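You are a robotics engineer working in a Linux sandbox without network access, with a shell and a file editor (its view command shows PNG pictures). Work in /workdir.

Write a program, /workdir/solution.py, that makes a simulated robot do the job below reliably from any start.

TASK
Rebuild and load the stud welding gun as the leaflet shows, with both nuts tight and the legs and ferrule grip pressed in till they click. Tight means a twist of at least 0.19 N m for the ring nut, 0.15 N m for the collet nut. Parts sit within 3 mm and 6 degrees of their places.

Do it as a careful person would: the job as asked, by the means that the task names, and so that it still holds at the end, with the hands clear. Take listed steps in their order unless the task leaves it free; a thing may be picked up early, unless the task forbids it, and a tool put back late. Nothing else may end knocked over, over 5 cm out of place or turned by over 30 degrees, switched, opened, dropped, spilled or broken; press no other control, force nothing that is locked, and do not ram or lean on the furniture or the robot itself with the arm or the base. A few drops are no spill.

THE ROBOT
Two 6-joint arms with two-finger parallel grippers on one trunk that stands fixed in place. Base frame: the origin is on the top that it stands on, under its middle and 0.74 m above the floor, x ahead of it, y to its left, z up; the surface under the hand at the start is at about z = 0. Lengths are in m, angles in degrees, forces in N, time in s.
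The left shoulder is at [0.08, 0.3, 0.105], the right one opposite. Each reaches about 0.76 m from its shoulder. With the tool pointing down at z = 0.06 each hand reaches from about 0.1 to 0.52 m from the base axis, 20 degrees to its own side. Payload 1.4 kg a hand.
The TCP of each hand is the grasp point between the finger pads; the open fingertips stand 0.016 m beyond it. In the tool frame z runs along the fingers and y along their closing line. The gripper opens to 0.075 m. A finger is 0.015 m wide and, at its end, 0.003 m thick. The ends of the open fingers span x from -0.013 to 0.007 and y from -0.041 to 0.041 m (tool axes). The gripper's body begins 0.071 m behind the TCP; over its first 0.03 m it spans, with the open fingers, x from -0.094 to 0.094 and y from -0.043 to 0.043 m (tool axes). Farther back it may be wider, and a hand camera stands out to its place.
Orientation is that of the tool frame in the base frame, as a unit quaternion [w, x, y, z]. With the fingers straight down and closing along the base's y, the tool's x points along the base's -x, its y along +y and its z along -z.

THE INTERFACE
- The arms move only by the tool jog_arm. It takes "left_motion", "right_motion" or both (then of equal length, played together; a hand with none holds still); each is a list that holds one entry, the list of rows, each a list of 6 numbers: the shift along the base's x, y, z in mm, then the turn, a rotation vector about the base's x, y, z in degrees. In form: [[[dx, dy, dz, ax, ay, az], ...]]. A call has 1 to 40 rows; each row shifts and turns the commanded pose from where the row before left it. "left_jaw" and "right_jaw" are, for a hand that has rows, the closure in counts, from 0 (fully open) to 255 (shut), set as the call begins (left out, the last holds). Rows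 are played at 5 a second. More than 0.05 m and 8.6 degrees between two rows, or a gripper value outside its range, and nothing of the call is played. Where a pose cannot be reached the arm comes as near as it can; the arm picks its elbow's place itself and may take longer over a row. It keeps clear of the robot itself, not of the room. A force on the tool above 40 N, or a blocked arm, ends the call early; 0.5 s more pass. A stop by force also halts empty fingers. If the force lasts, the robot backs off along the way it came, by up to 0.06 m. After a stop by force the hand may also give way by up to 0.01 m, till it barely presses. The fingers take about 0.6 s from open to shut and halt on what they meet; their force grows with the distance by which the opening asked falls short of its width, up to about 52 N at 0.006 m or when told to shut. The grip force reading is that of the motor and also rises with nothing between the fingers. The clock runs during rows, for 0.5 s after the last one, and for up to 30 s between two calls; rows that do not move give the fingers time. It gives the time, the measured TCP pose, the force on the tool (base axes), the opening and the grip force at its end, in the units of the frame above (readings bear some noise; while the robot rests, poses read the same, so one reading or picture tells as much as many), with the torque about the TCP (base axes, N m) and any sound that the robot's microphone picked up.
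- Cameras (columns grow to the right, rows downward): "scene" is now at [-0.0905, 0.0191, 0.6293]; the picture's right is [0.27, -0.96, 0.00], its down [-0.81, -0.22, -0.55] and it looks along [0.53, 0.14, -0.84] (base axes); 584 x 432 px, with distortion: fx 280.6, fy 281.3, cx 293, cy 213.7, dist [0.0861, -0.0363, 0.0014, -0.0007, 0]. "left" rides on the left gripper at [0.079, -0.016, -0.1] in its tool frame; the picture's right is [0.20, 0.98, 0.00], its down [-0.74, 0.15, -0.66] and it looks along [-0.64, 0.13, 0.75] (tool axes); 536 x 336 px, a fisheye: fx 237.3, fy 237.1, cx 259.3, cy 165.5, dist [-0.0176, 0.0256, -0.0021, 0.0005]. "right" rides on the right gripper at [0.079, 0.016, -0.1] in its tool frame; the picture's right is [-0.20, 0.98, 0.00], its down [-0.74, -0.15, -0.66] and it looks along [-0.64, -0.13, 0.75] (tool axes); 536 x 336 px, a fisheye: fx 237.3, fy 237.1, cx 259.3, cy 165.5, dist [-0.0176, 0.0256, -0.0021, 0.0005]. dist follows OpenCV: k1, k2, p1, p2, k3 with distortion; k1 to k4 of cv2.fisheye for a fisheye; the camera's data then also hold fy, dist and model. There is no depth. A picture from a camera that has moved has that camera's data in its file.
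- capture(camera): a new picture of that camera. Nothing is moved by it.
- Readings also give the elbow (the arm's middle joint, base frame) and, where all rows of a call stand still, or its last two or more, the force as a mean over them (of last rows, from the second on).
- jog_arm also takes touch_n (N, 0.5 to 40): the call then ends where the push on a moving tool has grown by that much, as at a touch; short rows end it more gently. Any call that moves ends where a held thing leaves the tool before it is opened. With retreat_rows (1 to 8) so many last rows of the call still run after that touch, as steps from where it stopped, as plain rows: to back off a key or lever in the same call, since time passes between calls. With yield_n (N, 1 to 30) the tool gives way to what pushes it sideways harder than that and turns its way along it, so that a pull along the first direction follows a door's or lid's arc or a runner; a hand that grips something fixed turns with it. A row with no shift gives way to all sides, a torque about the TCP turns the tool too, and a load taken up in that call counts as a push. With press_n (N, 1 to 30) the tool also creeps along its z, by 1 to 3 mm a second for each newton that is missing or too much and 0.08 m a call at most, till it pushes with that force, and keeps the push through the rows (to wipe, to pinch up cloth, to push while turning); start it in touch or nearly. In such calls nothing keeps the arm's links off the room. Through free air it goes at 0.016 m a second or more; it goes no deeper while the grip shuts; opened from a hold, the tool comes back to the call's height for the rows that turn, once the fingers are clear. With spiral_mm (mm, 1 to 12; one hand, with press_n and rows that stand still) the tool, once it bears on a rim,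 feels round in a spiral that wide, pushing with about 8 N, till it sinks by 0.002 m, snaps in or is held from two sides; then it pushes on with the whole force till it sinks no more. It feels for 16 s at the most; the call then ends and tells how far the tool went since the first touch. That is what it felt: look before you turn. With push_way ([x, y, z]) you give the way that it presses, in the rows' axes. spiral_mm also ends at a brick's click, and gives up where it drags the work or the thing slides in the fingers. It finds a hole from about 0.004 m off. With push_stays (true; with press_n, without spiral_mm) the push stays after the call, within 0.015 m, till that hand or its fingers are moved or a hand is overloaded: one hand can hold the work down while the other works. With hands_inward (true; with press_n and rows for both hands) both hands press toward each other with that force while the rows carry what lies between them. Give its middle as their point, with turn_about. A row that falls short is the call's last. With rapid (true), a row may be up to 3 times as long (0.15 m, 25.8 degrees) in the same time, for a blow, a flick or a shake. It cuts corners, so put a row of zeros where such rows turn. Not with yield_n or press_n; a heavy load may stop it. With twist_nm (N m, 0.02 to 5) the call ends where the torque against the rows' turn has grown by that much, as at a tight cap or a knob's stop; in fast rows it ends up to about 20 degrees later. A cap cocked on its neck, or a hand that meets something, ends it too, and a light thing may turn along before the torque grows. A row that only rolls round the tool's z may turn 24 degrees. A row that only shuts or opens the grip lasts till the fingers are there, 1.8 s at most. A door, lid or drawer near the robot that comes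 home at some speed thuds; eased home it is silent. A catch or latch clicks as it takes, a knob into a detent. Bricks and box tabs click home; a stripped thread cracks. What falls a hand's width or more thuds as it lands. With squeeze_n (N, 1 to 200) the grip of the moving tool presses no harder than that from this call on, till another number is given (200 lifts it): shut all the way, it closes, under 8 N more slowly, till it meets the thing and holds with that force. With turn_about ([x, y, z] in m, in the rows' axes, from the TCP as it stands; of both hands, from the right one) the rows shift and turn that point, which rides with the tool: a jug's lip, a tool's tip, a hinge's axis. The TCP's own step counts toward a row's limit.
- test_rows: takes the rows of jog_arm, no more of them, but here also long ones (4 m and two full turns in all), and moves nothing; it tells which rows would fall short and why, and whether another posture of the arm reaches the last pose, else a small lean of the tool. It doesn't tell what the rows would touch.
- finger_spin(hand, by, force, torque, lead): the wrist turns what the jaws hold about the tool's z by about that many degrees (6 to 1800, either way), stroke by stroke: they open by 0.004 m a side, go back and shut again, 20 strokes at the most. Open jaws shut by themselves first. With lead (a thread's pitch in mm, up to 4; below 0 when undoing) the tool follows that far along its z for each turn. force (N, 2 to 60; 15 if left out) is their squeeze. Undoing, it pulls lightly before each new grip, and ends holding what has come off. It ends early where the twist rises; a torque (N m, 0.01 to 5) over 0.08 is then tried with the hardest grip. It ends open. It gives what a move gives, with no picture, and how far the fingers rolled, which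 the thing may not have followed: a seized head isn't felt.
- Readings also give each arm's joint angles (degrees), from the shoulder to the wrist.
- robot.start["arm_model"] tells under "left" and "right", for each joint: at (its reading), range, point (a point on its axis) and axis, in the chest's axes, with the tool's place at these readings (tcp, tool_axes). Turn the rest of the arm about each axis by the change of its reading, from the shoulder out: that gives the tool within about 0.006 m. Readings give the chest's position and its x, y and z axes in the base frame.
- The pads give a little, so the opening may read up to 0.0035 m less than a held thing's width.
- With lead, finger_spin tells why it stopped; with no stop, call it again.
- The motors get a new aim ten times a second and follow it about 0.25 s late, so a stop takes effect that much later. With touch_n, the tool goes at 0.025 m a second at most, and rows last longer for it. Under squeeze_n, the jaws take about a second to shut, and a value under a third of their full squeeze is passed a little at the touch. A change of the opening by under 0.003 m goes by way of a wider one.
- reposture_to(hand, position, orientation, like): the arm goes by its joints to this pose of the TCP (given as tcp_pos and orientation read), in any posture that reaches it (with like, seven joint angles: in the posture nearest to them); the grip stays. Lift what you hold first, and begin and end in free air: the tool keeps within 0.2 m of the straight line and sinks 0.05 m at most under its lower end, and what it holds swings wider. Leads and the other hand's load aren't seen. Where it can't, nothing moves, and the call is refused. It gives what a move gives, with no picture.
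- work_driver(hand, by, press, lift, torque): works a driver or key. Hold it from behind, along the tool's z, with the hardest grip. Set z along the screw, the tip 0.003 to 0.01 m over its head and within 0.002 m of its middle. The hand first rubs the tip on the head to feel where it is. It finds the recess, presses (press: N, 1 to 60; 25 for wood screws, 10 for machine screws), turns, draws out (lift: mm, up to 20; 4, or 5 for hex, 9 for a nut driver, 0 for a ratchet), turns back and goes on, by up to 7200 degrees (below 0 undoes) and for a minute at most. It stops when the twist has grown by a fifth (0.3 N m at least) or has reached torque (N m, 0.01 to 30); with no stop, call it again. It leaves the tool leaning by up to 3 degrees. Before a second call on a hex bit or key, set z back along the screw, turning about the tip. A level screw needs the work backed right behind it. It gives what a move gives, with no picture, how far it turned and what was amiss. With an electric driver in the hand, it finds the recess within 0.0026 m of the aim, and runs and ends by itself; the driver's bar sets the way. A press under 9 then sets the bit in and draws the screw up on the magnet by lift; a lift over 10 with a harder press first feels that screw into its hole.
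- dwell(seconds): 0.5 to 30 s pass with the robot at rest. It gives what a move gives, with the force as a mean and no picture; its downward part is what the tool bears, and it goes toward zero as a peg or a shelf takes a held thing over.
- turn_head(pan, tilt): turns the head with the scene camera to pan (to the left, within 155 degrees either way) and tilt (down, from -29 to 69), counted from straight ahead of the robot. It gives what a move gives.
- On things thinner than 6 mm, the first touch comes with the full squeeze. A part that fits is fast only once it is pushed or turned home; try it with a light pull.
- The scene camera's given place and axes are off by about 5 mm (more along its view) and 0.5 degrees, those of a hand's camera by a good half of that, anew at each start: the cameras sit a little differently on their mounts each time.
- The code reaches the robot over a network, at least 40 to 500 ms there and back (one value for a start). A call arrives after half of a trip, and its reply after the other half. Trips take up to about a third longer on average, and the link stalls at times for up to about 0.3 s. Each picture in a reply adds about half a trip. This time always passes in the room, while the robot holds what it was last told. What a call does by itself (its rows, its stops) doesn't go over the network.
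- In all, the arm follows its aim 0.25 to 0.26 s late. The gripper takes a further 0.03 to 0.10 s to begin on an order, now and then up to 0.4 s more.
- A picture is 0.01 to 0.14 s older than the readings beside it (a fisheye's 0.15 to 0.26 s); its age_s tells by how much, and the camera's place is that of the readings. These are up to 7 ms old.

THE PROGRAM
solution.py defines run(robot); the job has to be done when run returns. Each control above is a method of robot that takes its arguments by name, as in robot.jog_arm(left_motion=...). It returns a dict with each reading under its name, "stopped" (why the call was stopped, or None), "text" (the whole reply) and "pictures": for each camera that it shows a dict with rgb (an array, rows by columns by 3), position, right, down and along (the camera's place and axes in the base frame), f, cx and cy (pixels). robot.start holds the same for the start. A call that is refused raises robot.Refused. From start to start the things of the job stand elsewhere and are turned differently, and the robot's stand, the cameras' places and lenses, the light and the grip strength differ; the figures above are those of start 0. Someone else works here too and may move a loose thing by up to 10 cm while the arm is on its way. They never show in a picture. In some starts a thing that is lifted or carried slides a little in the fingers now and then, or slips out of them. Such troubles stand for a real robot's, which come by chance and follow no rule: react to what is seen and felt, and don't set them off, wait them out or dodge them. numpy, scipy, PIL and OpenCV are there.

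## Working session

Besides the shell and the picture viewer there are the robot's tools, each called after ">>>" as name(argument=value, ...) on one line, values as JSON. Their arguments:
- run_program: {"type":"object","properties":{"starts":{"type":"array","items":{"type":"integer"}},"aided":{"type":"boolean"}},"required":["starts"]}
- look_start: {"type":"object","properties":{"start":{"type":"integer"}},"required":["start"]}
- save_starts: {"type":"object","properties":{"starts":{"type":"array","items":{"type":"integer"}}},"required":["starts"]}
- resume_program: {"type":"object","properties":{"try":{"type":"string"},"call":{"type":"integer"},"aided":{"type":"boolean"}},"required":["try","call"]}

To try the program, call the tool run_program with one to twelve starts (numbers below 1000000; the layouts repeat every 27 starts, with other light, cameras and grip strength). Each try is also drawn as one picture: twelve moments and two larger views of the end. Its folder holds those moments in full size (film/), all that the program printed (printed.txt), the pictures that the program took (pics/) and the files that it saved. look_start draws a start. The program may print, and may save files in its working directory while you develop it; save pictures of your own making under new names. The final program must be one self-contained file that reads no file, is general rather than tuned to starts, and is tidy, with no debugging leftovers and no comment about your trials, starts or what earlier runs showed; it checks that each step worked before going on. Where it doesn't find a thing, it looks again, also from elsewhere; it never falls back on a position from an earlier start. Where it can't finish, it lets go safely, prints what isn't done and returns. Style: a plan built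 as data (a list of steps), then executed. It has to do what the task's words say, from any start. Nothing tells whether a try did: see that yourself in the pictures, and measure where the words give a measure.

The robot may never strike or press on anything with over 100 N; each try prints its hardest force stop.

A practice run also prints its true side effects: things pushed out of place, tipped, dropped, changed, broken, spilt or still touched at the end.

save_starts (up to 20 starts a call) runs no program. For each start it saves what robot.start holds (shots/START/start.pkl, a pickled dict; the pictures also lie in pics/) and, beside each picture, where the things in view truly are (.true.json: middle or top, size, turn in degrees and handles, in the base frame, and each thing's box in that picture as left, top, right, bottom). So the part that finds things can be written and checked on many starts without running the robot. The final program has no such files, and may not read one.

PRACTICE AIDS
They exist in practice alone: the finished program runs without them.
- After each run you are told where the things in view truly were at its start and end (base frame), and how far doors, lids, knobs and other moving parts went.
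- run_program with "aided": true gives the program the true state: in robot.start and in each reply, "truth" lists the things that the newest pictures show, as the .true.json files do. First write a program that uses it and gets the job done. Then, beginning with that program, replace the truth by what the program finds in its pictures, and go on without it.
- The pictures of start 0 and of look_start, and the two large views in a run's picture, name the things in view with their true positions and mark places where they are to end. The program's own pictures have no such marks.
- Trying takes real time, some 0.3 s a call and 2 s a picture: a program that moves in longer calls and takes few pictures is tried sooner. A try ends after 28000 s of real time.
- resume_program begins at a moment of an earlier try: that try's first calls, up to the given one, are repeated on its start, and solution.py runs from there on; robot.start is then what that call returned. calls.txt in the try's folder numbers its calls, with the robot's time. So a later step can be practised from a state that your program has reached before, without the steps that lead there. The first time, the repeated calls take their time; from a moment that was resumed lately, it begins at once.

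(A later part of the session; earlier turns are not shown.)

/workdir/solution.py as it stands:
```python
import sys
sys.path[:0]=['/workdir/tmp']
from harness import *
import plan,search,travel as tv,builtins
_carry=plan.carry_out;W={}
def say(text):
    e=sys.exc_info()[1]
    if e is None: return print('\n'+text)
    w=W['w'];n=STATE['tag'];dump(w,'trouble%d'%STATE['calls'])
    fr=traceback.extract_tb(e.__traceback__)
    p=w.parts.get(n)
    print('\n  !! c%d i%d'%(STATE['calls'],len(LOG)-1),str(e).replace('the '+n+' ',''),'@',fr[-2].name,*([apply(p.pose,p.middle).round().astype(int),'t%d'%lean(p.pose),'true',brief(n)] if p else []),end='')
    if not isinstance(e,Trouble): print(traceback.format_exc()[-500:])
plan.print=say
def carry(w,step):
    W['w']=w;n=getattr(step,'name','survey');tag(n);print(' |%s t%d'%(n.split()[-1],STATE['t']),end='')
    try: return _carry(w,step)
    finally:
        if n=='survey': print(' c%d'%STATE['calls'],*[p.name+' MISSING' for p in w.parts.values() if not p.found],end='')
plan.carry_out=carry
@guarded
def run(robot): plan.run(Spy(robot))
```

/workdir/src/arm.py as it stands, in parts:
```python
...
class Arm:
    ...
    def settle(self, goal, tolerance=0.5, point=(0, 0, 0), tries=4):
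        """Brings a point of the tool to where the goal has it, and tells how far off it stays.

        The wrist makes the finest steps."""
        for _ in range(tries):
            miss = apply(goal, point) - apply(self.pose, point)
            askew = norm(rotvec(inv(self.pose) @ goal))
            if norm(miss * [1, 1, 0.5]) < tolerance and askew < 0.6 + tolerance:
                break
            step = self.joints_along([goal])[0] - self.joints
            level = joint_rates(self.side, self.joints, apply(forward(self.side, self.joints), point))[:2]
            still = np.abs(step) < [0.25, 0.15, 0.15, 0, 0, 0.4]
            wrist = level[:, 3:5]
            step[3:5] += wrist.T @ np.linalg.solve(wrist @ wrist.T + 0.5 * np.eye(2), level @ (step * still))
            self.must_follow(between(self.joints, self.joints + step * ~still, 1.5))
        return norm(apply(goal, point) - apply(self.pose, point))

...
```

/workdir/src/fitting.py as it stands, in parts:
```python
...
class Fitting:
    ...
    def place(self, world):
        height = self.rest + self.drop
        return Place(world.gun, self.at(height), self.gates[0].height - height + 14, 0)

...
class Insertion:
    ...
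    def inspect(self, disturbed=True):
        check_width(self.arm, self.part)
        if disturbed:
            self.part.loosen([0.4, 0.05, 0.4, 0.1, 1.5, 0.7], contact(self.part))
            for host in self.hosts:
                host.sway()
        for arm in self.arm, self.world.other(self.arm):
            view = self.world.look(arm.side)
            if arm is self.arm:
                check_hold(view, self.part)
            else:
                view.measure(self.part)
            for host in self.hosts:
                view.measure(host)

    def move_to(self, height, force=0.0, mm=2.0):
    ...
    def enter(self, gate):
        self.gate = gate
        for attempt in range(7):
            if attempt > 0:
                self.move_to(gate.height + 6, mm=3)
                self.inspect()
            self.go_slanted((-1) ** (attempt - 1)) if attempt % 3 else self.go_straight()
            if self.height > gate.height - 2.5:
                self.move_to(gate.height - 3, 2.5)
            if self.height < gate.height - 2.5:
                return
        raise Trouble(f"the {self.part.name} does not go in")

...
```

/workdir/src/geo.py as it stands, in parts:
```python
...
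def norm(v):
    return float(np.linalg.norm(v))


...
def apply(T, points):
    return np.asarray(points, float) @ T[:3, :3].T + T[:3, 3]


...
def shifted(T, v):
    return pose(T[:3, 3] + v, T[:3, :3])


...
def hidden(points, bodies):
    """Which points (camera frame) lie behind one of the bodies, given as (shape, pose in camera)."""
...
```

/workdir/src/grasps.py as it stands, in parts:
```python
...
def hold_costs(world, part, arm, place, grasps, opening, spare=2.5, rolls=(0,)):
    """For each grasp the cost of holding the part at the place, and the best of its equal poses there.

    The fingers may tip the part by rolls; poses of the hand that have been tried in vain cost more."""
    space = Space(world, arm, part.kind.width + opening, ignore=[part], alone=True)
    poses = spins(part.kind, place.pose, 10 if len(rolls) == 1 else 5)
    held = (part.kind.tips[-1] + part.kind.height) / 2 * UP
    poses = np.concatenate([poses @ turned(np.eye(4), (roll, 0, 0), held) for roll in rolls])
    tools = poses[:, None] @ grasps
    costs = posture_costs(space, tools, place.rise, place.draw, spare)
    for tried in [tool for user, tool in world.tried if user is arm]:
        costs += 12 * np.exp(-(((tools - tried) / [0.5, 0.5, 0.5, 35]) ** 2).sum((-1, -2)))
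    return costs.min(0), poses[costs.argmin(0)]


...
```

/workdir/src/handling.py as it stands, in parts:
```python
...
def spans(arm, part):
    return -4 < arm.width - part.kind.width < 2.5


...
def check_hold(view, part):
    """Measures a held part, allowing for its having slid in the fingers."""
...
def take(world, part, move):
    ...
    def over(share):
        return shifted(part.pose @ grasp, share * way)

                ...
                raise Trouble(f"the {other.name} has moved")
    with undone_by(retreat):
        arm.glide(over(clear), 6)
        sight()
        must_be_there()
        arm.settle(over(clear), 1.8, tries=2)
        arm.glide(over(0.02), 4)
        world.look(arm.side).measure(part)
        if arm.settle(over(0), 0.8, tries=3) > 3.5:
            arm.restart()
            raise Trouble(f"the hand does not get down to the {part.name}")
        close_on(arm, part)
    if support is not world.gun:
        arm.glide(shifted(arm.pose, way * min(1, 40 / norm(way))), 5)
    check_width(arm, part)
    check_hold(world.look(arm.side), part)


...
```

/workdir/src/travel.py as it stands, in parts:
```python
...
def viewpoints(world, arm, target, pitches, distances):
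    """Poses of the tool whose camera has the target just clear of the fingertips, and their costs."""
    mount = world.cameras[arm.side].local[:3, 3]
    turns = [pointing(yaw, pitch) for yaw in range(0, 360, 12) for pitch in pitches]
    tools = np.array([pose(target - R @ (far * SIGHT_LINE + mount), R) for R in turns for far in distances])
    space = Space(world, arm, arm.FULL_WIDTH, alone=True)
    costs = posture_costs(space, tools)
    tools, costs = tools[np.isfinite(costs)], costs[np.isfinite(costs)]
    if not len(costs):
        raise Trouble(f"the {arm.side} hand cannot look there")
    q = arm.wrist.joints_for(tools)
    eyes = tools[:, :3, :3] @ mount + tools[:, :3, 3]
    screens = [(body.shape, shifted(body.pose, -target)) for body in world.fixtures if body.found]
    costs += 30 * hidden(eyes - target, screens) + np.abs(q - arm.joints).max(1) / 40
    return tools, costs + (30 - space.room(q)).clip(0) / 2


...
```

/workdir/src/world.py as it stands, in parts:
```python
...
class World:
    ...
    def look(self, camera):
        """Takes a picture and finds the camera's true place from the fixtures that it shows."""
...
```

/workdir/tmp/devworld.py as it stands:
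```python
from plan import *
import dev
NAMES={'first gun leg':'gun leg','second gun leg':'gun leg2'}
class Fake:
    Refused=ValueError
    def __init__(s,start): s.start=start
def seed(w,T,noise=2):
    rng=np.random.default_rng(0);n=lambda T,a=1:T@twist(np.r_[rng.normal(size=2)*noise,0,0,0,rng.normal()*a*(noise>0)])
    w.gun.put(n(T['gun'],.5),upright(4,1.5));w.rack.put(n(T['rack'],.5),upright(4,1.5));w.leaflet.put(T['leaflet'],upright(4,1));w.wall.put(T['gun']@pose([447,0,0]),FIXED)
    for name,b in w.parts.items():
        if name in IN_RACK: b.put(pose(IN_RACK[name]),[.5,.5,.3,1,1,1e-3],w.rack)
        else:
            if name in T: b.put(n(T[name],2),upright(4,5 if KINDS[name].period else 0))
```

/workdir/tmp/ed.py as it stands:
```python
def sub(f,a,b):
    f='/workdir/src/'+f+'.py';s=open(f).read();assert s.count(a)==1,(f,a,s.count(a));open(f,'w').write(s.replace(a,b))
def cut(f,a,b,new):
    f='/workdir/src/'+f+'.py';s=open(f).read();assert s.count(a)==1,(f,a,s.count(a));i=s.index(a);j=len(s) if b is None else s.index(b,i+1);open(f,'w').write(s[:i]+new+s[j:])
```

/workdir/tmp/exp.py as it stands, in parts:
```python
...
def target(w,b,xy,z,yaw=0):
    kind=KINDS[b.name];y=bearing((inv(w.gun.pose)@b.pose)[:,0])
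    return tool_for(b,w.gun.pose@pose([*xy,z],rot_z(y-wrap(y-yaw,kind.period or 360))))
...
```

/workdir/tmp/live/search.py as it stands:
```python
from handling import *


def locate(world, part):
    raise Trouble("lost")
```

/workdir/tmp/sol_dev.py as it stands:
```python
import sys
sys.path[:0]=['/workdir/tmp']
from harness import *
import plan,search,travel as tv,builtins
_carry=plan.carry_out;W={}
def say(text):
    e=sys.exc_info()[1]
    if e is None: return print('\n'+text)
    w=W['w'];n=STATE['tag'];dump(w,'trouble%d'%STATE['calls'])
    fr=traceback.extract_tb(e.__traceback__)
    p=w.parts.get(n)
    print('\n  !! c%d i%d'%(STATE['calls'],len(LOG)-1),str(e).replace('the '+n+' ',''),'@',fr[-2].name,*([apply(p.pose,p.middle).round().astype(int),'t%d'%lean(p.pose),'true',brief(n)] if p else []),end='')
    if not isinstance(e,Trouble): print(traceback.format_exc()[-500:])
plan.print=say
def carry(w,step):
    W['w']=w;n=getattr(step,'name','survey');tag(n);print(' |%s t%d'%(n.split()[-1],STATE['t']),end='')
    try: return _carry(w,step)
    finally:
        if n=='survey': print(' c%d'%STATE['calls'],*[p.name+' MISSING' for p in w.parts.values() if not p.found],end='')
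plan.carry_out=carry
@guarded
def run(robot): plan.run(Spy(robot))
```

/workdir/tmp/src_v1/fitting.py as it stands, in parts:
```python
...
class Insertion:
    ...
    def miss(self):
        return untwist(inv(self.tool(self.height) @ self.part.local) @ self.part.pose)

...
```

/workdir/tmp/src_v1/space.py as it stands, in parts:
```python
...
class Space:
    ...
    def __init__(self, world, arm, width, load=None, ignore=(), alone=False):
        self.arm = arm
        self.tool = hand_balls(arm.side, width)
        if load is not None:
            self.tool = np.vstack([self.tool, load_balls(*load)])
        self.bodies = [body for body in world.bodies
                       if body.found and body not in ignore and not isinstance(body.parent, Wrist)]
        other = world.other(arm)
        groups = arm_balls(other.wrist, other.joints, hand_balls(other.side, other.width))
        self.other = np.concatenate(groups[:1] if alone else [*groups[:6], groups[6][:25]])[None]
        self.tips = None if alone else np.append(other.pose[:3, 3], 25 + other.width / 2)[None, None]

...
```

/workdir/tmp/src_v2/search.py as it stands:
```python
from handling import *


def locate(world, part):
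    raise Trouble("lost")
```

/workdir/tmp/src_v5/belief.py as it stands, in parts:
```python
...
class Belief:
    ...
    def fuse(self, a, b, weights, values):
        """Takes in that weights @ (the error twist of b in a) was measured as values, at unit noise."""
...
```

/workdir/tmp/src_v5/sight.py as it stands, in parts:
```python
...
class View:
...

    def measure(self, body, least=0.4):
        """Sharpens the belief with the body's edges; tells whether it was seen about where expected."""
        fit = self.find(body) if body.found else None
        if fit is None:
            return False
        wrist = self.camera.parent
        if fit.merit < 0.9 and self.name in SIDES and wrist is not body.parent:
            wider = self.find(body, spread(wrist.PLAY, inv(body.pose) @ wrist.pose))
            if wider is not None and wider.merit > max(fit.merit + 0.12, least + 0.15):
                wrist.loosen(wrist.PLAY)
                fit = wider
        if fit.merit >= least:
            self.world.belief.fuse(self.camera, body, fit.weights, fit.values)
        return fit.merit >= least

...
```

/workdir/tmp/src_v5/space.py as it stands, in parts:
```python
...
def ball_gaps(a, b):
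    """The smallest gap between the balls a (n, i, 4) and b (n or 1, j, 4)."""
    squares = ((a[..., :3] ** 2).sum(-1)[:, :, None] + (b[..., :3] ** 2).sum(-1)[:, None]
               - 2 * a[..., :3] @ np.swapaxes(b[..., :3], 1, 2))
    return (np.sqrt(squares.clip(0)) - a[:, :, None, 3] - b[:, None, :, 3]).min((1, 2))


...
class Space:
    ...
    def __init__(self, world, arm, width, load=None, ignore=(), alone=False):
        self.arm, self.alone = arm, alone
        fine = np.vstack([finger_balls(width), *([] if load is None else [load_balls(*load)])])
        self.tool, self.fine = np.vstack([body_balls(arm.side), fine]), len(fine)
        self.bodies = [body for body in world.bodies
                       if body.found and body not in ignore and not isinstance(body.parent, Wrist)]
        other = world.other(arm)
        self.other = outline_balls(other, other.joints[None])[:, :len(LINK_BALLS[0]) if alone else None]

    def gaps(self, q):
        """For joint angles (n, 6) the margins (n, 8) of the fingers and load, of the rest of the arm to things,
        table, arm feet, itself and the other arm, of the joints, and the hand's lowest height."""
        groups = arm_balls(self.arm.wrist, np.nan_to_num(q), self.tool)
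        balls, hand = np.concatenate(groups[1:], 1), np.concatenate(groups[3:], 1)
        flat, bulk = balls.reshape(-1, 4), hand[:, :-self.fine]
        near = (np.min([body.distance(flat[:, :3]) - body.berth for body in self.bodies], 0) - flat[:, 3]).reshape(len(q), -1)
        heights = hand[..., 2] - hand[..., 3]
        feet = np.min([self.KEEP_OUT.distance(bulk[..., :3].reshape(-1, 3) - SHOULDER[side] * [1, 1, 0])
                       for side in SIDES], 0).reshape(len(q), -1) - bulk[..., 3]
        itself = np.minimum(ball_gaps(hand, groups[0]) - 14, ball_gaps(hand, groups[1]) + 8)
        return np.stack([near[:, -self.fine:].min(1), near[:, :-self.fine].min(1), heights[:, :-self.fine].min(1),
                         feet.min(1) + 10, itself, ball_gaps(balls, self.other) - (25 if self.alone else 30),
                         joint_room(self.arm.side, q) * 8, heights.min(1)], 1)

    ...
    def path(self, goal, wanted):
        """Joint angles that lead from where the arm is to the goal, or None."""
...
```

```bash
cd /workdir && cat src/screwing.py src/plan.py src/fixtures.py
```

```text
from fitting import *

# ---------------------------------------------------------------- tightening a nut


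@dataclass
class Tightening:
    """A nut is screwed down to rest (mm over the table), till it bears a twist (N m) well above needed."""
    name: str
    rest: float
    pitch: float
    needed: float

    def __str__(self):
        return f"tightening the {self.name}"

    def do(self, world):
        Strokes(world, world.parts[self.name], self).run()


class Strokes:
    """Turns a nut clockwise about the gun's axis, with a new grip for each stroke."""

    YAWS = np.arange(-270, 271, 6)
    PUSH = 2.5

    def __init__(self, world, nut, tightening):
        self.world, self.nut, self.tightening = world, nut, tightening
        self.arm, self.slant, self.first, self.last = self.widest_stroke()
        self.yaw, self.turned, self.start = (self.first + self.last) / 2 + 18, 0.0, nut.seat[2, 3]

    def widest_stroke(self):
        found = []
        for arm in self.world.arms.values():
            space = Space(self.world, arm, self.nut.kind.width + 10, ignore=[self.nut], alone=True)
            for slant in range(0, 41, 5):
                tools = np.array([self.tool(yaw, slant, self.tightening.rest) for yaw in self.YAWS])
                free = np.isfinite(posture_costs(space, tools, 6, spare=3))
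                ends = np.flatnonzero(np.diff(np.concatenate([[0], free, [0]]))).reshape(-1, 2)
                away = norm(arm.pose[:3, 3] - self.nut.position)
                found += [(min(6 * (b - a), 220) - slant - away / 8, arm, slant, self.YAWS[b - 1], self.YAWS[a])
                          for a, b in ends if b - a > 5]
        if not found:
            raise Trouble(f"no arm has room to turn the {self.nut.name}")
        return max(found, key=lambda stroke: stroke[0])[1:]

    def height(self, turned):
        return max(self.start - turned / 360 * self.tightening.pitch, self.tightening.rest)

    def tool(self, yaw, slant, height):
        return self.world.gun.pose @ pose(height * UP) @ holding(self.nut.kind.tips[0], yaw, slant)

    def arc(self, to, step):
        """Joint angles that swing the hand round the axis from its present yaw."""
        return self.arm.joints_along([self.tool(yaw, self.slant, self.height(self.turned + max(self.yaw - yaw, 0)))
                                      for yaw in between(self.yaw, to, step)])

    def read_yaw(self):
        yaw = bearing(np.cross((inv(self.world.gun.pose) @ self.arm.pose)[:3, 1], UP))
        return self.yaw + wrap(yaw - self.yaw)

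    def turn(self, to, step, **options):
        """Turns the gripped nut; tells whether it went without a stop."""
        push = self.arm.give(-self.PUSH * UP, point=self.nut.position)
        done = self.arm.follow(self.arc(to, step), push=push, free=False, **options)
        before, self.yaw = self.yaw, (self.yaw + to) / 2
        self.yaw = self.read_yaw()
        self.turned += before - self.yaw
        return done

    def grip(self):
        self.world.look(self.arm.side)
        self.arm.settle(self.tool(self.yaw, self.slant, self.height(self.turned)), 1.0, tries=2)
        self.arm.grip(200)
        check_width(self.arm, self.nut)

    def release(self):
        self.arm.relax()
        self.arm.open_to(self.nut.kind.width + 10)

    def regrip(self):
        self.release()
        self.arm.must_follow(self.arc(self.first, 7.5))
        self.yaw = self.first
        self.grip()

    def wrench(self):
        """Leads the hand by a few degrees at a time, which bounds the twist; tells whether the nut is tight."""
        for nudge in range(14):
            if self.yaw < self.last + 6:
                self.regrip()
            self.turn(self.yaw - 5, 2.5, rest=2)
            twist_read = self.world.rig.reply[self.arm.side + "_ft_torque"][2]
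            if twist_read > 2 * self.tightening.needed + 0.05:
                return True
            if nudge > 0 and twist_read < 0.15:
                break
        return False

    def screw(self):
        expected = (self.start - self.tightening.rest) / self.tightening.pitch * 360
        for _ in range(int((expected + 900) / (self.first - self.last)) + 4):
            if self.yaw < self.last + 12:
                self.regrip()
            if not self.turn(self.last, 6, twist_nm=self.tightening.needed + 0.1) and self.wrench():
                return
        raise Trouble(f"the {self.nut.name} does not get tight")

    def leave(self):
        self.nut.seat_at(pose(self.height(self.turned) * UP), self.world.gun)
        self.release()
        self.arm.glide(backed_off(self.arm, self.arm.pose, 35), 6, free=False)

    def run(self):
        world, arm, nut, tightening = self.world, self.arm, self.nut, self.tightening
        busy = [self.tool(yaw, self.slant, self.start) for yaw in (self.first, self.last, self.yaw)]
        stand_by(world, world.other(arm), busy)
        travel(world, arm, backed_off(arm, busy[-1], 35), nut.kind.width + 10)
        world.look(arm.side)
        with undone_by(self.leave):
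            arm.glide(self.tool(self.yaw, self.slant, self.start), 4)
            self.grip()
            self.screw()
        self.leave()
        seat = pose(tightening.rest * UP)
        seated = seen_seated(world, nut, seat)
        nut.seat_at(seat if seated or not nut.found else pose(nut.local[2, 3] * UP), world.gun)
        if not seated:
            raise Trouble(f"the {nut.name} is not down on its seat")
from screwing import *

LEGS = ("first gun leg", "second gun leg")
PLAN = [
    Survey(),
    Fitting("plunge spring", 90, [into(125)], drop=24),
    Fitting("gun piston", 112, [into(125)]),
    Fitting("ring nut", 119.7, [over(170, "gun piston"), over(159, "gun piston"), over(125)]),
    Tightening("ring nut", 115, 1.6, 0.19),
    Fitting("dust bellows", 131, [over(170, "gun piston"), over(159, "gun piston")]),
    Fitting("stud collet", 154, [into(170, "gun piston")]),
    Fitting("collet nut", 161.3, [over(192, "stud collet"), over(179, "stud collet"), over(170, "stud collet")]),
    Tightening("collet nut", 158, 1.1, 0.15),
    Fitting("long weld stud", 173, [into(192, "stud collet")]),
    Fitting("first gun leg", 90, [into(114)], y=LEG_SPAN, click=True),
    Fitting("second gun leg", 90, [into(114)], y=-LEG_SPAN, click=True),
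    Fitting("foot plate", 194.5, [over(223, *LEGS), over(208, *LEGS)], yaw=90),
    Fitting("ferrule grip", 194.5, [over(223, "long weld stud"), over(213, "foot plate"), into(205, "foot plate")], click=True),
    Fitting("ceramic ferrule", 206, [over(223, "long weld stud"), into(214.5, "ferrule grip")], drop=2),
]
ATTEMPTS = 10


def regroup(world):
    """After a trouble: finds out what the hands still hold, and makes room for a new attempt."""
    for arm in world.arms.values():
        arm.relax()
        if arm.load is not None and not spans(arm, arm.load):
            arm.load.lose()
            arm.load.fallen, arm.load = True, None
    if world.setbacks > 1 and world.gun.found:
        for arm in world.arms.values():
            with suppress(Trouble):
                if arm.load is None and world.setbacks % 3 == 0:
                    arm.wrist.forget(0.4)
                    calibrate(world, arm)
                park(world, arm)


def carry_out(world, step):
    """Does one step of the plan, trying again after a trouble; tells whether it is done."""
    for world.setbacks in range(ATTEMPTS):
        try:
            if world.setbacks:
                regroup(world)
            step.do(world)
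            return True
        except (Trouble, ValueError) as trouble:
            print(f"While {step}: {trouble}.")
    return False


def stand_down(world):
    """Puts down what a hand still holds, and takes both hands clear."""
    for arm in world.arms.values():
        with suppress(Trouble):
            if arm.load is not None:
                set_down(world, arm, free_spots(world, arm.load))
    for arm in world.arms.values():
        with suppress(Trouble):
            park(world, arm)


def run(robot):
    world = World(robot)
    left = list(PLAN)
    while left and carry_out(world, left[0]):
        left.pop(0)
    stand_down(world)
    print("Not done: " + ", ".join(map(str, left)) + "." if left else "The gun is rebuilt and loaded.")
from travel import *

# ---------------------------------------------------------------- finding the gun, the rack, the leaflet and the wall


def lattice(xs, ys, zs):
    return np.array([(x, y, z) for x in xs for y in ys for z in zs], float)


def on_board(xs, shares):
    """Points in the plane of the leaflet's face, so far from its foot to its top."""
    return np.array([(x, -95 + 150 * share, 4 + 260 * share) for x in xs for share in shares])


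# Points of each fixture that show a tint (weight above 0) or must not show it.
GUN_SIGNS = [(lattice((65, 85, 105, 125), (-7, 7), [64]), RED, 1.5),
             (lattice((-18, 18), (-48, -25, 25, 48), [BLOCK_TOP]), SILVER, 1),
             (lattice([-45], (-62, 0, 62), [8]), SILVER, 0.5),
             (lattice([-80], (-60, -20, 20, 60), [0]), BENCH, 0.5)]
RACK_SIGNS = [(lattice((-9, 9), range(-110, 61, 34), [18]), WOOD, 1.5),
              (lattice((-42, 42), range(-110, 61, 56), [0]), BENCH, 1),
              (lattice([0], (-160, 110), [0]), BENCH, 0.3),
              (lattice((-8, 8), (-131, 81), [3]), SILVER, 0.5)]
LEAFLET_SIGNS = [(on_board(range(-190, 191, 38), (0.07, 0.4, 0.93)), PAPER, 0.6),
                 (on_board(range(-180, 181, 40), (0.15, 0.35, 0.55, 0.75, 0.9)), PRINT, 1),
                 (lattice(range(-190, 191, 38), [-120], [0]), BENCH, 0.7),
                 (on_board((-235, 235), (0.05, 0.15, 0.3)), PAPER, -0.3),
                 (on_board((-245, 245), (0.1, 0.3, 0.5, 0.7, 0.9)), PRINT, -0.3),
                 (on_board(range(-180, 181, 40), [1.13]), PRINT, -0.3)]
WALL_SIGNS = [(lattice([0], range(-900, 901, 60), (15, 80)), BLUE, 1),
              (lattice([-20], range(-900, 901, 60), [0]), BENCH, 0.5),
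              (lattice([0], range(-900, 901, 60), [125]), BLUE, -0.5)]


def planar(place):
    return pose((place[0], place[1], 0), rot_z(place[2]))


class Ballot:
    """Lets the colours in a view vote on where a fixture stands."""

    def __init__(self, view, signs):
        self.picture, self.back = view.picture, inv(view.camera.pose)
        free = view.uncovered()
        self.votes = [(points, (self.picture.evidence(tint, 1.2) - 0.4) * free * weight) for points, tint, weight in signs]

    def count(self, places):
        """The votes for places (n, 3), each an x, a y and a yaw."""
        cos, sin, total = np.cos(places[:, 2:] * RAD), np.sin(places[:, 2:] * RAD), 0
        for points, votes in self.votes:
            x, y, z = points.T
            local = apply(self.back, np.stack([places[:, :1] + cos * x - sin * y, places[:, 1:2] + sin * x + cos * y,
                                               z + 0 * cos], -1))
            pixels = self.picture.project(local)
            total += (self.picture.sample(pixels, votes) * self.picture.shows(pixels) * (local[..., 2] > 0)).mean(1)
        return total

    def favourites(self, places, step, count):
        """The best distinct places near these, which lie about step apart."""
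        votes = np.concatenate([self.count(places[i:i + 8000]) for i in range(0, len(places), 8000)])
        places, chosen = places[np.argsort(-votes)[:5000]], []
        while len(places) and len(chosen) < count:
            chosen.append(places[0])
            places = places[np.abs((places - places[0]) / step).max(1) > 2.2]
        chosen = np.array(chosen)
        for share in 0.6, 0.3, 0.15:
            near = chosen[:, None] + lattice(*[(-1, 0, 1)] * 3) * share * step
            chosen = near[np.arange(len(near)), self.count(near.reshape(-1, 3)).reshape(len(near), -1).argmax(1)]
        return chosen[np.argsort(-self.count(chosen))]


def find_fixture(view, body, signs, places, step, count=8):
    """Puts a fixture at the place that its colours suggest and its edges bear out best."""
    ballot, options = Ballot(view, signs), [(0, (0, 0, 0))]
    for place in ballot.favourites(places, step, count):
        body.put(planar(place), upright(step[0] / 2, step[2] / 2))
        fit = view.find(body)
        if fit is not None:
            T = view.camera.pose @ fit.pose
            place = (*T[:2, 3], bearing(T[:, 0]))
            options.append((fit.trust * len(fit.outline) / (len(fit.outline) + 60) + 0.3 * ballot.count(np.array([place]))[0], place))
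    worth, place = max(options)
    body.put(planar(place), upright(8, 2))
    body.found = worth > 0.65 and view.measure(body)
    return body.found


def stock_rack(world, view):
    """Finds the end of the rack at which the legs stand, and puts the stud and the legs in their holes."""
    rack, options = world.rack, []
    for T in (rack.pose @ pose((0, -50, 0), rot_z(180)), rack.pose):
        rack.put(T, upright(2, 0.5))
        for name, hole in IN_RACK.items():
            world.parts[name].put(pose(hole), [0.5, 0.5, 0.3, 1, 1, 1e-3], rack)
        options.append((sum(fit.trust for fit in (view.find(world.parts[name]) for name in IN_RACK) if fit), T))
    rack.put(max(options, key=lambda option: option[0])[1], upright(5, 1))
    if abs(options[0][0] - options[1][0]) < 0.5 or not view.measure(rack):
        for body in (rack, *(world.parts[name] for name in IN_RACK)):
            body.found = False


def find_fixtures(world, view):
    """Looks in a view of the scene camera for the fixtures that are still missing; tells whether all are known."""
    def anywhere(yaws):
        return np.array([(x, y, yaw) for x, y, _ in WORK_AREA for yaw in yaws])

    if not world.gun.found:
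        find_fixture(view, world.gun, GUN_SIGNS, anywhere(range(0, 360, 10)), (15, 15, 10))
    if not world.rack.found and find_fixture(view, world.rack, RACK_SIGNS, anywhere(range(0, 180, 6)), (15, 15, 6)):
        stock_rack(world, view)
    if not world.wall.found:
        places = np.array([(far * np.cos(a * RAD), far * np.sin(a * RAD), a)
                           for far in range(300, 1200, 15) for a in range(-120, 120, 2)])
        world.wall.put(planar(Ballot(view, WALL_SIGNS).favourites(places, (15, 15, 2), 4)[0]), FIXED)
    if not world.leaflet.found:
        facing = bearing(world.wall.pose[:, 0]) - 90
        places = lattice(range(-100, 901, 20), range(-800, 801, 20), facing + np.arange(-36, 37, 6))
        find_fixture(view, world.leaflet, LEAFLET_SIGNS, places[world.wall.distance(places * [1, 1, 0]) > 80], (20, 20, 6), 40)
    return all(fixture.found for fixture in world.fixtures)
```

```bash
cd /workdir && cat src/search.py
```

```text
from fixtures import *

# ---------------------------------------------------------------- finding the loose parts

LIKELY = 0.72


def on_table(view, pixels, height=0.0):
    """The points at this height over the table that the pixels show, and how many mm a pixel spans there."""
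    camera = view.camera.pose
    rays = view.picture.ray(pixels) @ camera[:3, :3].T
    far = (camera[2, 3] - height) / np.maximum(-rays[..., 2:], 1e-3)
    return camera[:3, 3] + far * rays, far[..., 0] / view.picture.f[0]


def patches(view, tint, free):
    """The patches of a tint (their pixels) that have bare table around them and belong to no known thing."""
    picture = view.picture
    mask = np.uint8((picture.evidence(tint) > 0.5) & (free > 0.5))
    _, labels, stats, centres = cv2.connectedComponentsWithStats(cv2.dilate(mask, np.ones((3, 3))))
    points, scales = on_table(view, centres)
    near = (np.hypot(points[:, 0] - 60, np.abs(points[:, 1]) - 300) < 680) & (points[:, 0] > -80)
    near &= view.world.wall.distance(points) > 15
    inner, found = cv2.erode(free, np.ones((5, 5))), []
    for label in np.flatnonzero(near & picture.shows(centres) & (scales < 4.3) & (stats[:, 4] > 15))[:80]:
        own = np.uint8(labels == label)
        ring = (cv2.dilate(own, np.ones((9, 9))) - cv2.dilate(own, np.ones((5, 5)))) * free
        bare = (ring * picture.evidence(BENCH)).sum() / (ring.sum() + 1)
        if label and bare > 0.5 and (own * mask * inner).sum() > max(3, 0.35 * (own * mask).sum()):
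            found.append(np.argwhere(own * mask)[:, ::-1])
    return found


def covered_share(view, part, fit, patch):
    """How much of the patch the fitted part accounts for."""
    shifts = np.array([(0, 0), (1.5, 0), (-1.5, 0), (0, 1.5), (0, -1.5)])
    rays = view.picture.ray(patch[::1 + len(patch) // 200, None] + shifts).reshape(-1, 3)
    return hidden(3000 * rays, [(part.shape, fit.pose)]).reshape(-1, 5).any(1).mean()


def likeness(part, fit):
    """How well a fit on the table compares with the usual look of the part, which counts 1."""
    return (fit.trust + fit.contrast) / part.kind.clarity


def guesses(view, part, patch):
    """Poses of the part that might explain a patch, each with its doubt."""
    kind, radius = part.kind, part.radius
    middle, scale = on_table(view, patch.mean(0), kind.width / 2)
    if not 0.25 * radius < (np.ptp(patch, axis=0) + 1).max() * scale < 3 * radius + 6 * scale:
        return
    off, lifted = 3 + 1.5 * scale + radius / 12, part.fallen * np.array([0, 0, 3, 4, 4, 0])
    for share in [0.5] if kind.tint is not SILVER or kind.height < kind.width else [0.15, 0.5, 0.9]:
        foot = on_table(view, patch.mean(0), share * kind.height)[0] * [1, 1, 0]
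        for yaw in np.arange(0, kind.period or 1, 45):
            yield pose(foot, rot_z(yaw)), spread(upright(off, 15 * bool(kind.period)) + lifted)
    if part.fallen and kind.period != 180:
        slender = kind.height > 3 * kind.width
        along = np.linalg.svd(on_table(view, patch, kind.width / 2)[0] - middle, full_matrices=False)[2][0]
        doubt = [2 + radius / 15, 1 + 1.5 * scale + 2 * (not slender), off + radius / 6, 5 if slender else 15, 9, 0]
        for yaw in bearing(along) + np.arange(0, 360, 180 if slender else 45):
            yield pose(middle, rot_z(yaw) @ rot_y(90)) @ pose(-part.middle), spread(doubt, pose(part.middle))


def sightings(view, part, patch):
    """The fits of the part to this patch, and what each is worth."""
    camera, scale = view.camera.pose, on_table(view, patch.mean(0))[1]
    for T, doubt in guesses(view, part, patch):
        covers = view.in_front(apply(T, part.middle), part.radius + 20, part)
        fit = view.fit(part.shape, inv(camera) @ T, doubt, covers, part.kind.tint)
        if fit is not None:
            worth = likeness(part, fit) * covered_share(view, part, fit, patch) * min(1, 0.3 + fit.outline.share)
            T = camera @ fit.pose
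            missed = sum(norm(place - T[:3, 3]) < 15 for place in part.missed)
            lift = apply(T, part.feet(T))[:, 2].min()
            yield worth - 0.15 * missed * (scale > 1.3) - max(-lift - 2, (lift - 3) / 3, 0) / 30, part, fit, patch


def spot(view, parts, free):
    """Looks in a view for these parts; each patch goes to the part that explains it best.

    Returns the places of the sightings that are too weak to go by."""
    found = [sighting for tint in {part.kind.tint for part in parts} for patch in patches(view, tint, free)
             for part in parts if part.kind.tint is tint for sighting in sightings(view, part, patch)]
    taken, hints = [], {}
    for worth, part, fit, patch in sorted(found, key=lambda sighting: -sighting[0]):
        if worth < 0.45 or part.found or any(covered_share(view, *other, patch) > 0.3 for other in taken):
            continue
        if worth < LIKELY:
            hints.setdefault(part, apply(view.camera.pose @ fit.pose, part.middle))
            continue
        taken.append((part, fit))
        part.put(view.camera.pose @ fit.pose, FIXED)
        part.unsettle(20, 10)
        part.loosen(part.fallen * np.array([0, 0, 3 + part.radius / 8, 9, 9, 0]), pose(part.middle, part.pose[:3, :3].T))
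        view.world.belief.fuse(view.camera, part, *fit.outline.equations(fit.pose, 0.8)[:2])
    return list(hints.values())


def reconsider(view, part, fit):
    """Turns a lying part end for end, or a square one about its axis, where that fits better than fit."""
    if part.lying:
        changes, doubt = [turned(np.eye(4), (180, 0, 0), part.middle)], [0, 0.5, 3, 0, 0, 0]
    else:
        changes, doubt = [pose(R=rot_z(turn)) for turn in (30, -30) if part.kind.period == 90], upright(0.5, 10)
    options = [(view.find(part, spread(doubt), change), change) for change in changes]
    other, change = max([option for option in options if option[0]], key=lambda option: option[0].merit, default=(fit, None))
    if other.merit < fit.merit + 0.03:
        return fit
    part.reframe(change)
    part.loosen(doubt)
    return other


def outdone(view, part, fit):
    """Tells whether a part fits much better in another posture."""
    rivals = [(worth, other) for patch in patches(view, part.kind.tint, view.uncovered(part))
              if covered_share(view, part, fit, patch) > 0.2 for worth, _, other, _ in sightings(view, part, patch)]
    return any(worth > max(likeness(part, fit) + 0.12, LIKELY)
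               and norm(apply(other.pose, part.middle) - apply(fit.pose, part.middle)) < 50 for worth, other in rivals)


def recheck(view, part):
    """Measures a loose part again, or gives it up where the view shows plainly that it is not there."""
    fit = view.find(part)
    if fit is None or fit.outline.share < 0.6 or norm(fit.pose[:3, 3]) / view.picture.f[0] > 2.2:
        return
    if part.fallen and outdone(view, part, fit):
        part.lose()
    elif fit.trust + max(fit.contrast, 0) > part.kind.faintest:
        fit = reconsider(view, part, fit)
        view.world.belief.fuse(view.camera, part, fit.weights, fit.values)
    elif fit.outline.share > 0.85:
        part.dismiss()


def take_stock(view):
    """Brings the loose parts up to date with a view, and learns where the missing ones can hardly be."""
    world = view.world
    for part in world.parts.values():
        if part.loose:
            recheck(view, part)
    missing = [part for part in world.parts.values() if not part.found]
    if missing:
        free = view.uncovered()
        hints = spot(view, missing, free)
        pixels, shown = view.shows(WORK_AREA + 8 * UP)
        shown &= view.picture.sample(pixels[:, None], cv2.erode(free, np.ones((9, 9))))[:, 0] > 0.5
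        world.chance *= 1 - shown * np.interp(on_table(view, pixels)[1], (1.5, 3, 4.3), (0.9, 0.75, 0))
        for hint in hints:
            world.chance += 20 * world.chance.mean() * around(hint, 30)


def around(point, reach):
    """Weights for the work area that fall off with the distance from a point."""
    return np.exp(-((WORK_AREA - point)[:, :2] ** 2).sum(1) / reach ** 2)


def look_at(world, target, arms, eyes):
    """Has one of the arms look at a point, from a place away from the earlier eyes."""
    options = []
    for arm in arms:
        with suppress(Trouble):
            tools, costs = viewpoints(world, arm, target, (-5, 10, 25, 40), (210, 260, 330, 420))
            for eye in eyes:
                costs += 25 * np.exp(-2 * ((unit(tools[:, :3, 3] - target) - unit(eye - target)) ** 2).sum(1))
            options.append((arm, tools, costs + np.linalg.norm(tools[:, :3, 3] - target, axis=1) / 40))
    if not options:
        raise Trouble("no hand can look there")
    arm, tools, costs = min(options, key=lambda option: option[2].min())
    travel_to_best(world, arm, tools, costs, True)
    eyes.append(arm.pose[:3, 3])
    return world.look(arm.side)


def calibrate(world, arm):
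    """Learns where the hand truly is from two views of the gun."""
    eyes = []
    for _ in range(2):
        take_stock(look_at(world, apply(world.gun.pose, 60 * UP), [arm], eyes))


def expect(world, centre, reach):
    """Takes the missing parts to be most likely within reach of the centre."""
    gaps = np.min([body.distance(WORK_AREA + 8 * UP) for body in world.fixtures], 0)
    world.chance = (gaps > 6) * (0.02 + around(centre, reach))


def search(world, parts, looks):
    """Looks with the hands, and now and then with the head, where the missing parts are likeliest to be."""
    spots, eyes = WORK_AREA[::5], []
    nearness = np.array([around(point, 60) for point in spots])
    for look in range(looks):
        if all(part.found for part in parts):
            return
        with suppress(Trouble):
            if look % 5 == 0:
                take_stock(world.look("scene"))
            else:
                best = (nearness @ world.chance).argmax()
                world.chance *= 1 - 0.5 * nearness[best]
                take_stock(look_at(world, spots[best] + 8 * UP, world.arms.values(), eyes))


def revisit(world, part, holder, places):
    """Looks for a part at places in the gun or the rack."""
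    eyes, merits = [], np.zeros(len(places))
    for look in range(3):
        view = look_at(world, apply(holder.pose @ places[0], part.middle), world.arms.values(), eyes)
        for i, T in enumerate(places):
            part.put(T, [1, 1, 2.5, 1.5, 1.5, 2], holder)
            fit = view.find(part)
            merits[i] += 0 if fit is None else fit.merit / 3
        part.lose()
    if merits.max() > 0.45:
        part.put(places[merits.argmax()], [1, 1, 2.5, 1.5, 1.5, 2], holder)
        view.measure(part)


def locate(world, part, haunts):
    """Finds a lost part on the table, or else at one of its haunts nearby; a fallen one is viewed from all sides."""
    last, eyes = part.position, []
    expect(world, last, 170)
    search(world, [part], 10)
    while part.fallen and part.found and len(eyes) < 3:
        take_stock(look_at(world, apply(part.pose, part.middle), world.arms.values(), eyes))
    if part.fallen and part.found:
        part.ground()
    for holder, places in haunts:
        if not part.found and norm(((holder.pose @ places[0])[:3, 3] - last)[:2]) < 30:
            revisit(world, part, holder, places)
    if not part.found:
        part.put(pose(last), FIXED)
        part.found, part.fallen = False, True
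        raise Trouble(f"the {part.name} is nowhere to be seen")


class Survey:
    """Finds the fixtures, the hands' true places and the loose parts."""

    def __str__(self):
        return "looking the bench over"

    def do(self, world):
        for arm in world.arms.values():
            if world.setbacks:
                park(world, arm, 50 * (world.setbacks % 2))
            else:
                arm.must_follow(paced(arm.side, [arm.joints, np.array([arm.joints[0], *TUCKED])]))
        for pan in 15, 40, -15, -40:
            world.rig.call("turn_head", pan=pan, tilt=58 - 3 * world.setbacks)
            view = world.look("scene")
            if find_fixtures(world, view):
                break
        else:
            raise Trouble("the gun, the rack or the leaflet is not in sight")
        expect(world, world.gun.position, 400)
        take_stock(view)
        world.rig.call("turn_head", pan=0, tilt=60)
        for arm in world.arms.values():
            calibrate(world, arm)
            park(world, arm)
        search(world, world.parts.values(), 10)
```

```bash
cd /workdir && cp -r src tmp/src_v6 && cat tmp/tight.py && cat tmp/harness.py && (time ./py tmp/tight.py > tmp/tight_before.txt 2>&1; cat tmp/tight_before.txt)
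```

```text
from snaps import *
import sys,time
def clearance(w,part,m):
    sp=Space(w,m.arm,m.width,ignore=[part],alone=True);way=present_place(part).way_out(m.tool)
    q=m.arm.wrist.joints_for(np.array([shifted(m.tool,s*way) for s in (0,.5,1)]));g=sp.gaps(q)
    return g[0,0],g[:,1:-2].min(),g[:,-2].min()/8
ids=[int(a) for a in sys.argv[1:]] or range(27)
for k in ids:
    w=pickle.loads(BASE);seed(w,Ls[k],0);out=[];t=time.time()
    for st in PLAN[1:]:
        if isinstance(st,Tightening): continue
        part=w.parts[st.name]
        try:
            m=next_move(w,part,st.place(w));c=clearance(w,part,m)
            if c[0]<5 or c[1]<9 or m.cost>45: out.append('%s %s c%.0f f%.1f r%.1f j%.0f w%.0f roll%.0f%s'%(st.name.split()[-1],m.arm.side[0],m.cost,*c,m.width-part.kind.width,np.degrees(np.arcsin(m.tool[2,1])),'' if m.place.frame else ' via'))
        except Trouble as e: out.append(st.name+' NONE')
        part.seat_at(st.at(st.rest),w.gun)
    print(k,'%.0fs'%(time.time()-t),' | '.join(out),flush=True)
import sys,pickle,traceback,time,os
sys.path[:0]=['/workdir','/workdir/src','/workdir/tmp']
from devworld import *
import sight
np.set_printoptions(precision=2,suppress=True,linewidth=170)
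LOG=[];STATE=dict(calls=0,tag='',truth=None,t=0)
class Spy:
    def __init__(s,robot): s._r=robot;s.Refused=robot.Refused;s.start=robot.start;STATE['truth']=robot.start.get('truth')
    def __getattr__(s,k):
        def f(**kw):
            STATE['calls']+=1;r=getattr(s._r,k)(**kw)
            if r.get('truth'): STATE['truth']=r['truth']
            STATE['t']=r.get('time_s',STATE['t'])
            extra={k:v for k,v in r.items() if not any(x in k for x in ('tcp_pos','orientation','_force','mean force','torque','_width','joint angles','elbow','chest','head pan','time_s','text','pictures','truth','stopped','joints allow','stops so far','taken','pictures taken'))}
            st=(r.get('stopped') or '').replace('; the commanded pose is now the measured one','').replace(' (the readings are from after the stop)','')
            if (extra and list(extra.values()) not in (['snap'],['thud'])) or (st and 'torque grew' not in st): print(' [!',STATE['calls'],st,*[str(v)[-75:-20] or v for v in extra.values()],end=']')
            return r
        return f
def hook(View):
    _init=View.__init__;_fit=View.fit;_find=View.find
    def init(s,world,name,picture):
        _init(s,world,name,picture)
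        s.rec=dict(jpg=cv2.imencode('.png',picture.rgb,[cv2.IMWRITE_PNG_COMPRESSION,1])[1],data=(picture.given,picture.f,picture.c,picture.k,picture.fisheye),cam=name,tag=STATE['tag'],call=STATE['calls'],fits=[],t=STATE['t'],truth=STATE['truth'],
            joints={k:a.joints for k,a in world.arms.items()},width={k:a.width for k,a in world.arms.items()},view=s);LOG.append(s.rec)
        if len(LOG)>1: freeze(LOG[-2])
        if len(LOG)>8: LOG[-4].pop('view',None)
    def fit(s,shape,predicted,doubt,covers,tint=None):
        f=_fit(s,shape,predicted,doubt,covers,tint)
        if f is not None: s.rec['fits'].append((getattr(s,'who','fingers'),f.trust,f.outline.project(f.pose)[0].astype(np.float32),untwist(inv(predicted)@f.pose),f.pose))
        s.who='fingers';freeze(s.rec,True);return f
    def find(s,body,*a,**k): s.who=body.name;return _find(s,body,*a,**k)
    View.__init__,View.fit,View.find=init,fit,find
def freeze(rec,keep=False):
    v=rec.get('view')
    if v is None: return
    if keep or 'camT' not in rec:
        rec['camT']=v.camera.pose;rec['mount']=v.camera.local;rec['poses']={b.name:b.pose for b in v.world.bodies if b.found};rec['wrists']={k:a.pose for k,a in v.world.arms.items()}
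        rec['parents']={b.name:getattr(b.parent,'side',getattr(b.parent,'name',None)) for b in v.world.bodies if b.found}
hook(sight.View)
MOVES=[]
_follow=Arm.follow
def follow(s,path,push=0,free=True,**o):
    q0,a0,path=s.joints,s.aim,np.array(path);b,f=s.bias.copy(),s.friction.copy();r=_follow(s,path,push,free,**o)
    MOVES.append(dict(side=s.side,q0=q0,a0=a0,path=path,q1=s.joints,a1=s.aim,push=push,free=free,done=r,bias=b,friction=f,tag=STATE['tag'],call=STATE['calls'],width=s.width));return r
Arm.follow=follow
def layout(robot):
    T=truths(robot.start['truth']);L=pickle.load(open('/workdir/tmp/layouts.pkl','rb'))
    return min(L.values(),key=lambda l:sum(norm(l[k][:2,3]-T[k][:2,3]) for k in T if k in l and 'leg' not in k))
def seeded(robot):
    w=World(Spy(robot));seed(w,layout(robot))
    for v in w.first_views.values():
        for b in (w.gun,w.rack): v.measure(b)
    return w
def truths(things):
    T={}
    for t in things:
        n=t['name']
        if n in T: n+='2'
        T[n]=pose([t['centre'][0]*1000,t['centre'][1]*1000,t['foot_top_z'][0]*1000],rot_z(t['yaw']))
    return T
def told(name):
    return [(t['centre'],t['foot_top_z'],t['tilt'],t['yaw']) for t in STATE['truth'] or [] if t['name'] in name]
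def checkpoint(w,name,extra=None):
    r=w.rig.robot;w.rig.robot=None;fv=w.first_views;w.first_views=None;rep=w.rig.reply;w.rig.reply={k:v for k,v in rep.items() if k!='pictures'}
    pickle.dump((w,STATE['calls'],extra),open(f'cp_{name}.pkl','wb'));w.rig.robot=r;w.first_views=fv;print('== checkpoint',name,'call',STATE['calls'],'t',STATE['t'])
def restore(robot,path):
    w,STATE['calls'],extra=pickle.load(open(path,'rb'));w.rig.robot=Spy(robot);return w,extra
def guarded(f):
    def run(robot):
        t=time.time()
        try: f(robot)
        except Exception: print(traceback.format_exc()[-1200:])
        for r in LOG: freeze(r);r.pop('view',None)
        pickle.dump(MOVES,open('moves.pkl','wb'));pickle.dump(LOG,open('log.pkl','wb'));print('real %.0f s cpu %.0f s'%(time.time()-t,time.process_time()))
    return run
def tag(t): STATE['tag']=t
import fitting,screwing,handling
def trace(cls,name,fmt):
    f=getattr(cls,name)
    def g(s,*a,**k):
        r=f(s,*a,**k);print(fmt(s,r,*a),end='');return r
    setattr(cls,name,g)
trace(Insertion,'go_straight',lambda s,r:' %g:%.0f'%(s.gate.height,s.height) if s.height>s.gate.height-1 else '')
trace(Insertion,'go_slanted',lambda s,r,*a:'/%.0f'%s.height)
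trace(Insertion,'go_down',lambda s,r:' d=%.1f%s'%(s.height,'c' if s.world.rig.clicked else ''))
trace(Strokes,'wrench',lambda s,r:' %d%s %.2f'%(s.turned,'' if r else ' no',s.world.rig.reply[s.arm.side+'_ft_torque'][2]))
_seen=fitting.seen_seated
def seen(world,part,seat,*a):
    r=_seen(world,part,seat,*a);d=untwist(inv(seat)@part.local)
    if not r or norm(d[:2])>1.8 or abs(d[2])>1.6: print(' seat',d.round(1)[:5] if part.found else None,end='')
    return r
fitting.seen_seated=screwing.seen_seated=seen
_hold=handling.check_hold
def hold(view,part):
    T=part.local;_hold(view,part);d=untwist(inv(contact(part))@inv(T)@part.local@contact(part))
    if norm(d[:3])>4 or norm(d[3:5])>8: print(' SLID',d.round().astype(int),end='')
handling.check_hold=fitting.check_hold=hold
def brief(name):
    return ' '.join('(%d,%d z%d-%d t%d y%d)'%(c[0]*1000,c[1]*1000,z[0]*1000,z[1]*1000,t,y) for c,z,t,y in told([name.replace('first ','').replace('second ','')]))

def dump(w,name):
    r,fv,rep=w.rig.robot,w.first_views,w.rig.reply;w.rig.robot=w.first_views=None;w.rig.reply={k:v for k,v in rep.items() if k!='pictures'}
    pickle.dump(w,open(name+'.pkl','wb'));w.rig.robot,w.first_views,w.rig.reply=r,fv,rep
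0 8s 
1 8s 
2 10s nut l c46 f38.0 r9.4 j15 w12 roll0 via
3 9s 
4 10s 
5 7s 
6 8s 
7 8s 
8 8s 
9 9s nut l c52 f36.7 r13.0 j18 w12 roll0 via | plate l c28 f35.1 r6.7 j39 w12 roll0
10 11s plate l c51 f31.3 r7.1 j37 w12 roll0 via
11 12s 
12 8s 
13 8s 
14 8s 
15 10s piston l c43 f36.2 r2.2 j6 w8 roll5 | grip l c28 f19.8 r7.8 j8 w12 roll0
16 16s ferrule l c41 f13.5 r4.9 j53 w8 roll0
17 7s 
18 7s 
19 9s 
20 28s spring l c37 f2.8 r5.2 j34 w6 roll10
21 17s nut l c30 f3.8 r12.4 j32 w8 roll5
22 8s 
23 8s 
24 9s plate r c23 f3.5 r23.8 j51 w12 roll0
25 9s 
26 9s 
real	4m29.304s
user	4m28.620s
sys	0m0.624s
```

```bash
cd /workdir && cat > tmp/e1.py <<'EOF'
import sys; sys.path.insert(0,'/workdir/tmp')
from ed import *
# 1. no wide search while inserting
sub('sight','''    def measure(self, body, least=0.4):
        """Sharpens the belief with the body's edges; tells whether it was seen about where expected."""''',
'''    def measure(self, body, least=0.4, play=True):
        """Sharpens the belief with the body's edges; tells whether it was seen about where expected.

        With play, a poor fit is tried again as if the camera's wrist had given."""''')
sub('sight','if fit.merit < 0.9 and self.name in SIDES and','if play and fit.merit < 0.9 and self.name in SIDES and')
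sub('fitting','''                view.measure(self.part)
            for host in self.hosts:
                view.measure(host)
''','''                view.measure(self.part, play=False)
            for host in self.hosts:
                view.measure(host, play=False)

    def feel_rim(self):
        """Takes in that the part, having missed a hole of the gun, stands on its rim."""
        gun, part, rim = self.world.gun, self.part, self.gate.height - 0.3
        if not self.hosts and -0.9 < self.height - rim < 3.8 and spans(self.arm, part):
            check_hold(self.world.look(self.arm.side), part)
            up = (inv(gun.pose) @ part.pose)[2, :3]
            self.world.belief.fuse(gun, part, np.array([[*up, 0, 0, 0]]) / 0.6, np.array([rim - self.height]) / 0.6)
''')
sub('fitting','''            if attempt > 0:
                self.move_to''','''            if attempt > 0:
                self.feel_rim()
                self.move_to''')
# 2. settle
sub('arm','''goal has it, and tells how far off it stays.''','''goal has it, and tells the way that it still has to go.''')
sub('arm','return norm(apply(goal, point) - apply(self.pose, point))','return apply(goal, point) - apply(self.pose, point)')
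sub('handling','''        if arm.settle(over(0), 0.8, tries=3) > 3.5:
''','''        miss = arm.settle(over(0), 0.8, tries=3)
        if miss[2] < -3.5 or norm(miss[:2]) > 4.5:
''')
sub('space','ball_gaps(balls, self.other) - (25 if self.alone else 30)','ball_gaps(balls, self.other) - 32')
sub('space','        self.arm, self.alone = arm, alone\n','        self.arm = arm\n')
# 3. line of sight
sub('grasps','''@dataclass
class Place:''','''def screened(world, arm, tools, target):
    """For each pose of the tool whether a fixture stands between its camera and the target."""
    eyes = tools[..., :3, :3] @ world.cameras[arm.side].local[:3, 3] + tools[..., :3, 3]
    screens = [(body.shape, shifted(body.pose, -target)) for body in world.fixtures if body.found]
    return hidden(eyes.reshape(-1, 3) - target, screens).reshape(eyes.shape[:-1])


@dataclass
class Place:''')
sub('grasps','''    for tried in [''','''    if place.frame is None:
        costs += 25 * screened(world, arm, tools, apply(place.pose, part.middle))
    for tried in [''')
sub('grasps','''The fingers may tip the part by rolls; poses of the hand that have been tried in vain cost more.''','''The fingers may tip the part by rolls. Poses cost more that have been tried in vain or give no view of it.''')
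sub('travel','''    eyes = tools[:, :3, :3] @ mount + tools[:, :3, 3]
    screens = [(body.shape, shifted(body.pose, -target)) for body in world.fixtures if body.found]
    costs += 30 * hidden(eyes - target, screens) + np.abs''','''    costs += 30 * screened(world, arm, tools, target) + np.abs''')
EOF
python3 tmp/e1.py && (./py tmp/tight.py 0 1 2 3 4 5 6 7 8 9 10 11 12 13 14 15 > tmp/t1.txt 2>&1 & ./py tmp/tight.py 16 17 18 19 20 21 22 23 24 25 26 > tmp/t2.txt 2>&1; wait; cat tmp/t1.txt tmp/t2.txt)
```

```text
0 8s 
1 8s 
2 10s nut l c46 f38.0 r9.4 j15 w12 roll0 via
3 9s 
4 10s 
5 8s 
6 8s 
7 8s 
8 8s 
9 9s nut l c52 f36.7 r13.0 j18 w12 roll0 via | plate l c28 f35.1 r6.7 j39 w12 roll0
10 11s plate l c54 f31.7 r9.4 j44 w12 roll0 via
11 13s 
12 8s 
13 8s 
14 8s 
15 11s piston l c43 f36.2 r2.2 j6 w8 roll5 | grip l c28 f19.8 r7.8 j8 w12 roll0
16 17s ferrule r c65 f12.0 r3.9 j11 w6 roll10 via
17 8s 
18 8s 
19 9s 
20 30s spring l c50 f3.4 r-0.4 j47 w6 roll0 | grip l c40 f66.4 r8.0 j21 w12 roll0
21 17s nut l c30 f3.8 r12.4 j32 w8 roll5
22 8s 
23 8s 
24 9s plate r c23 f3.5 r23.8 j51 w12 roll0
25 9s 
26 10s 
```

```bash
cd /workdir && cp tmp/sol_dev.py solution.py && df -h /workdir | tail -1 && du -sh runs
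```

```text
/dev/vda        252G  5.8G   76G   8% /
4.0G	runs
```

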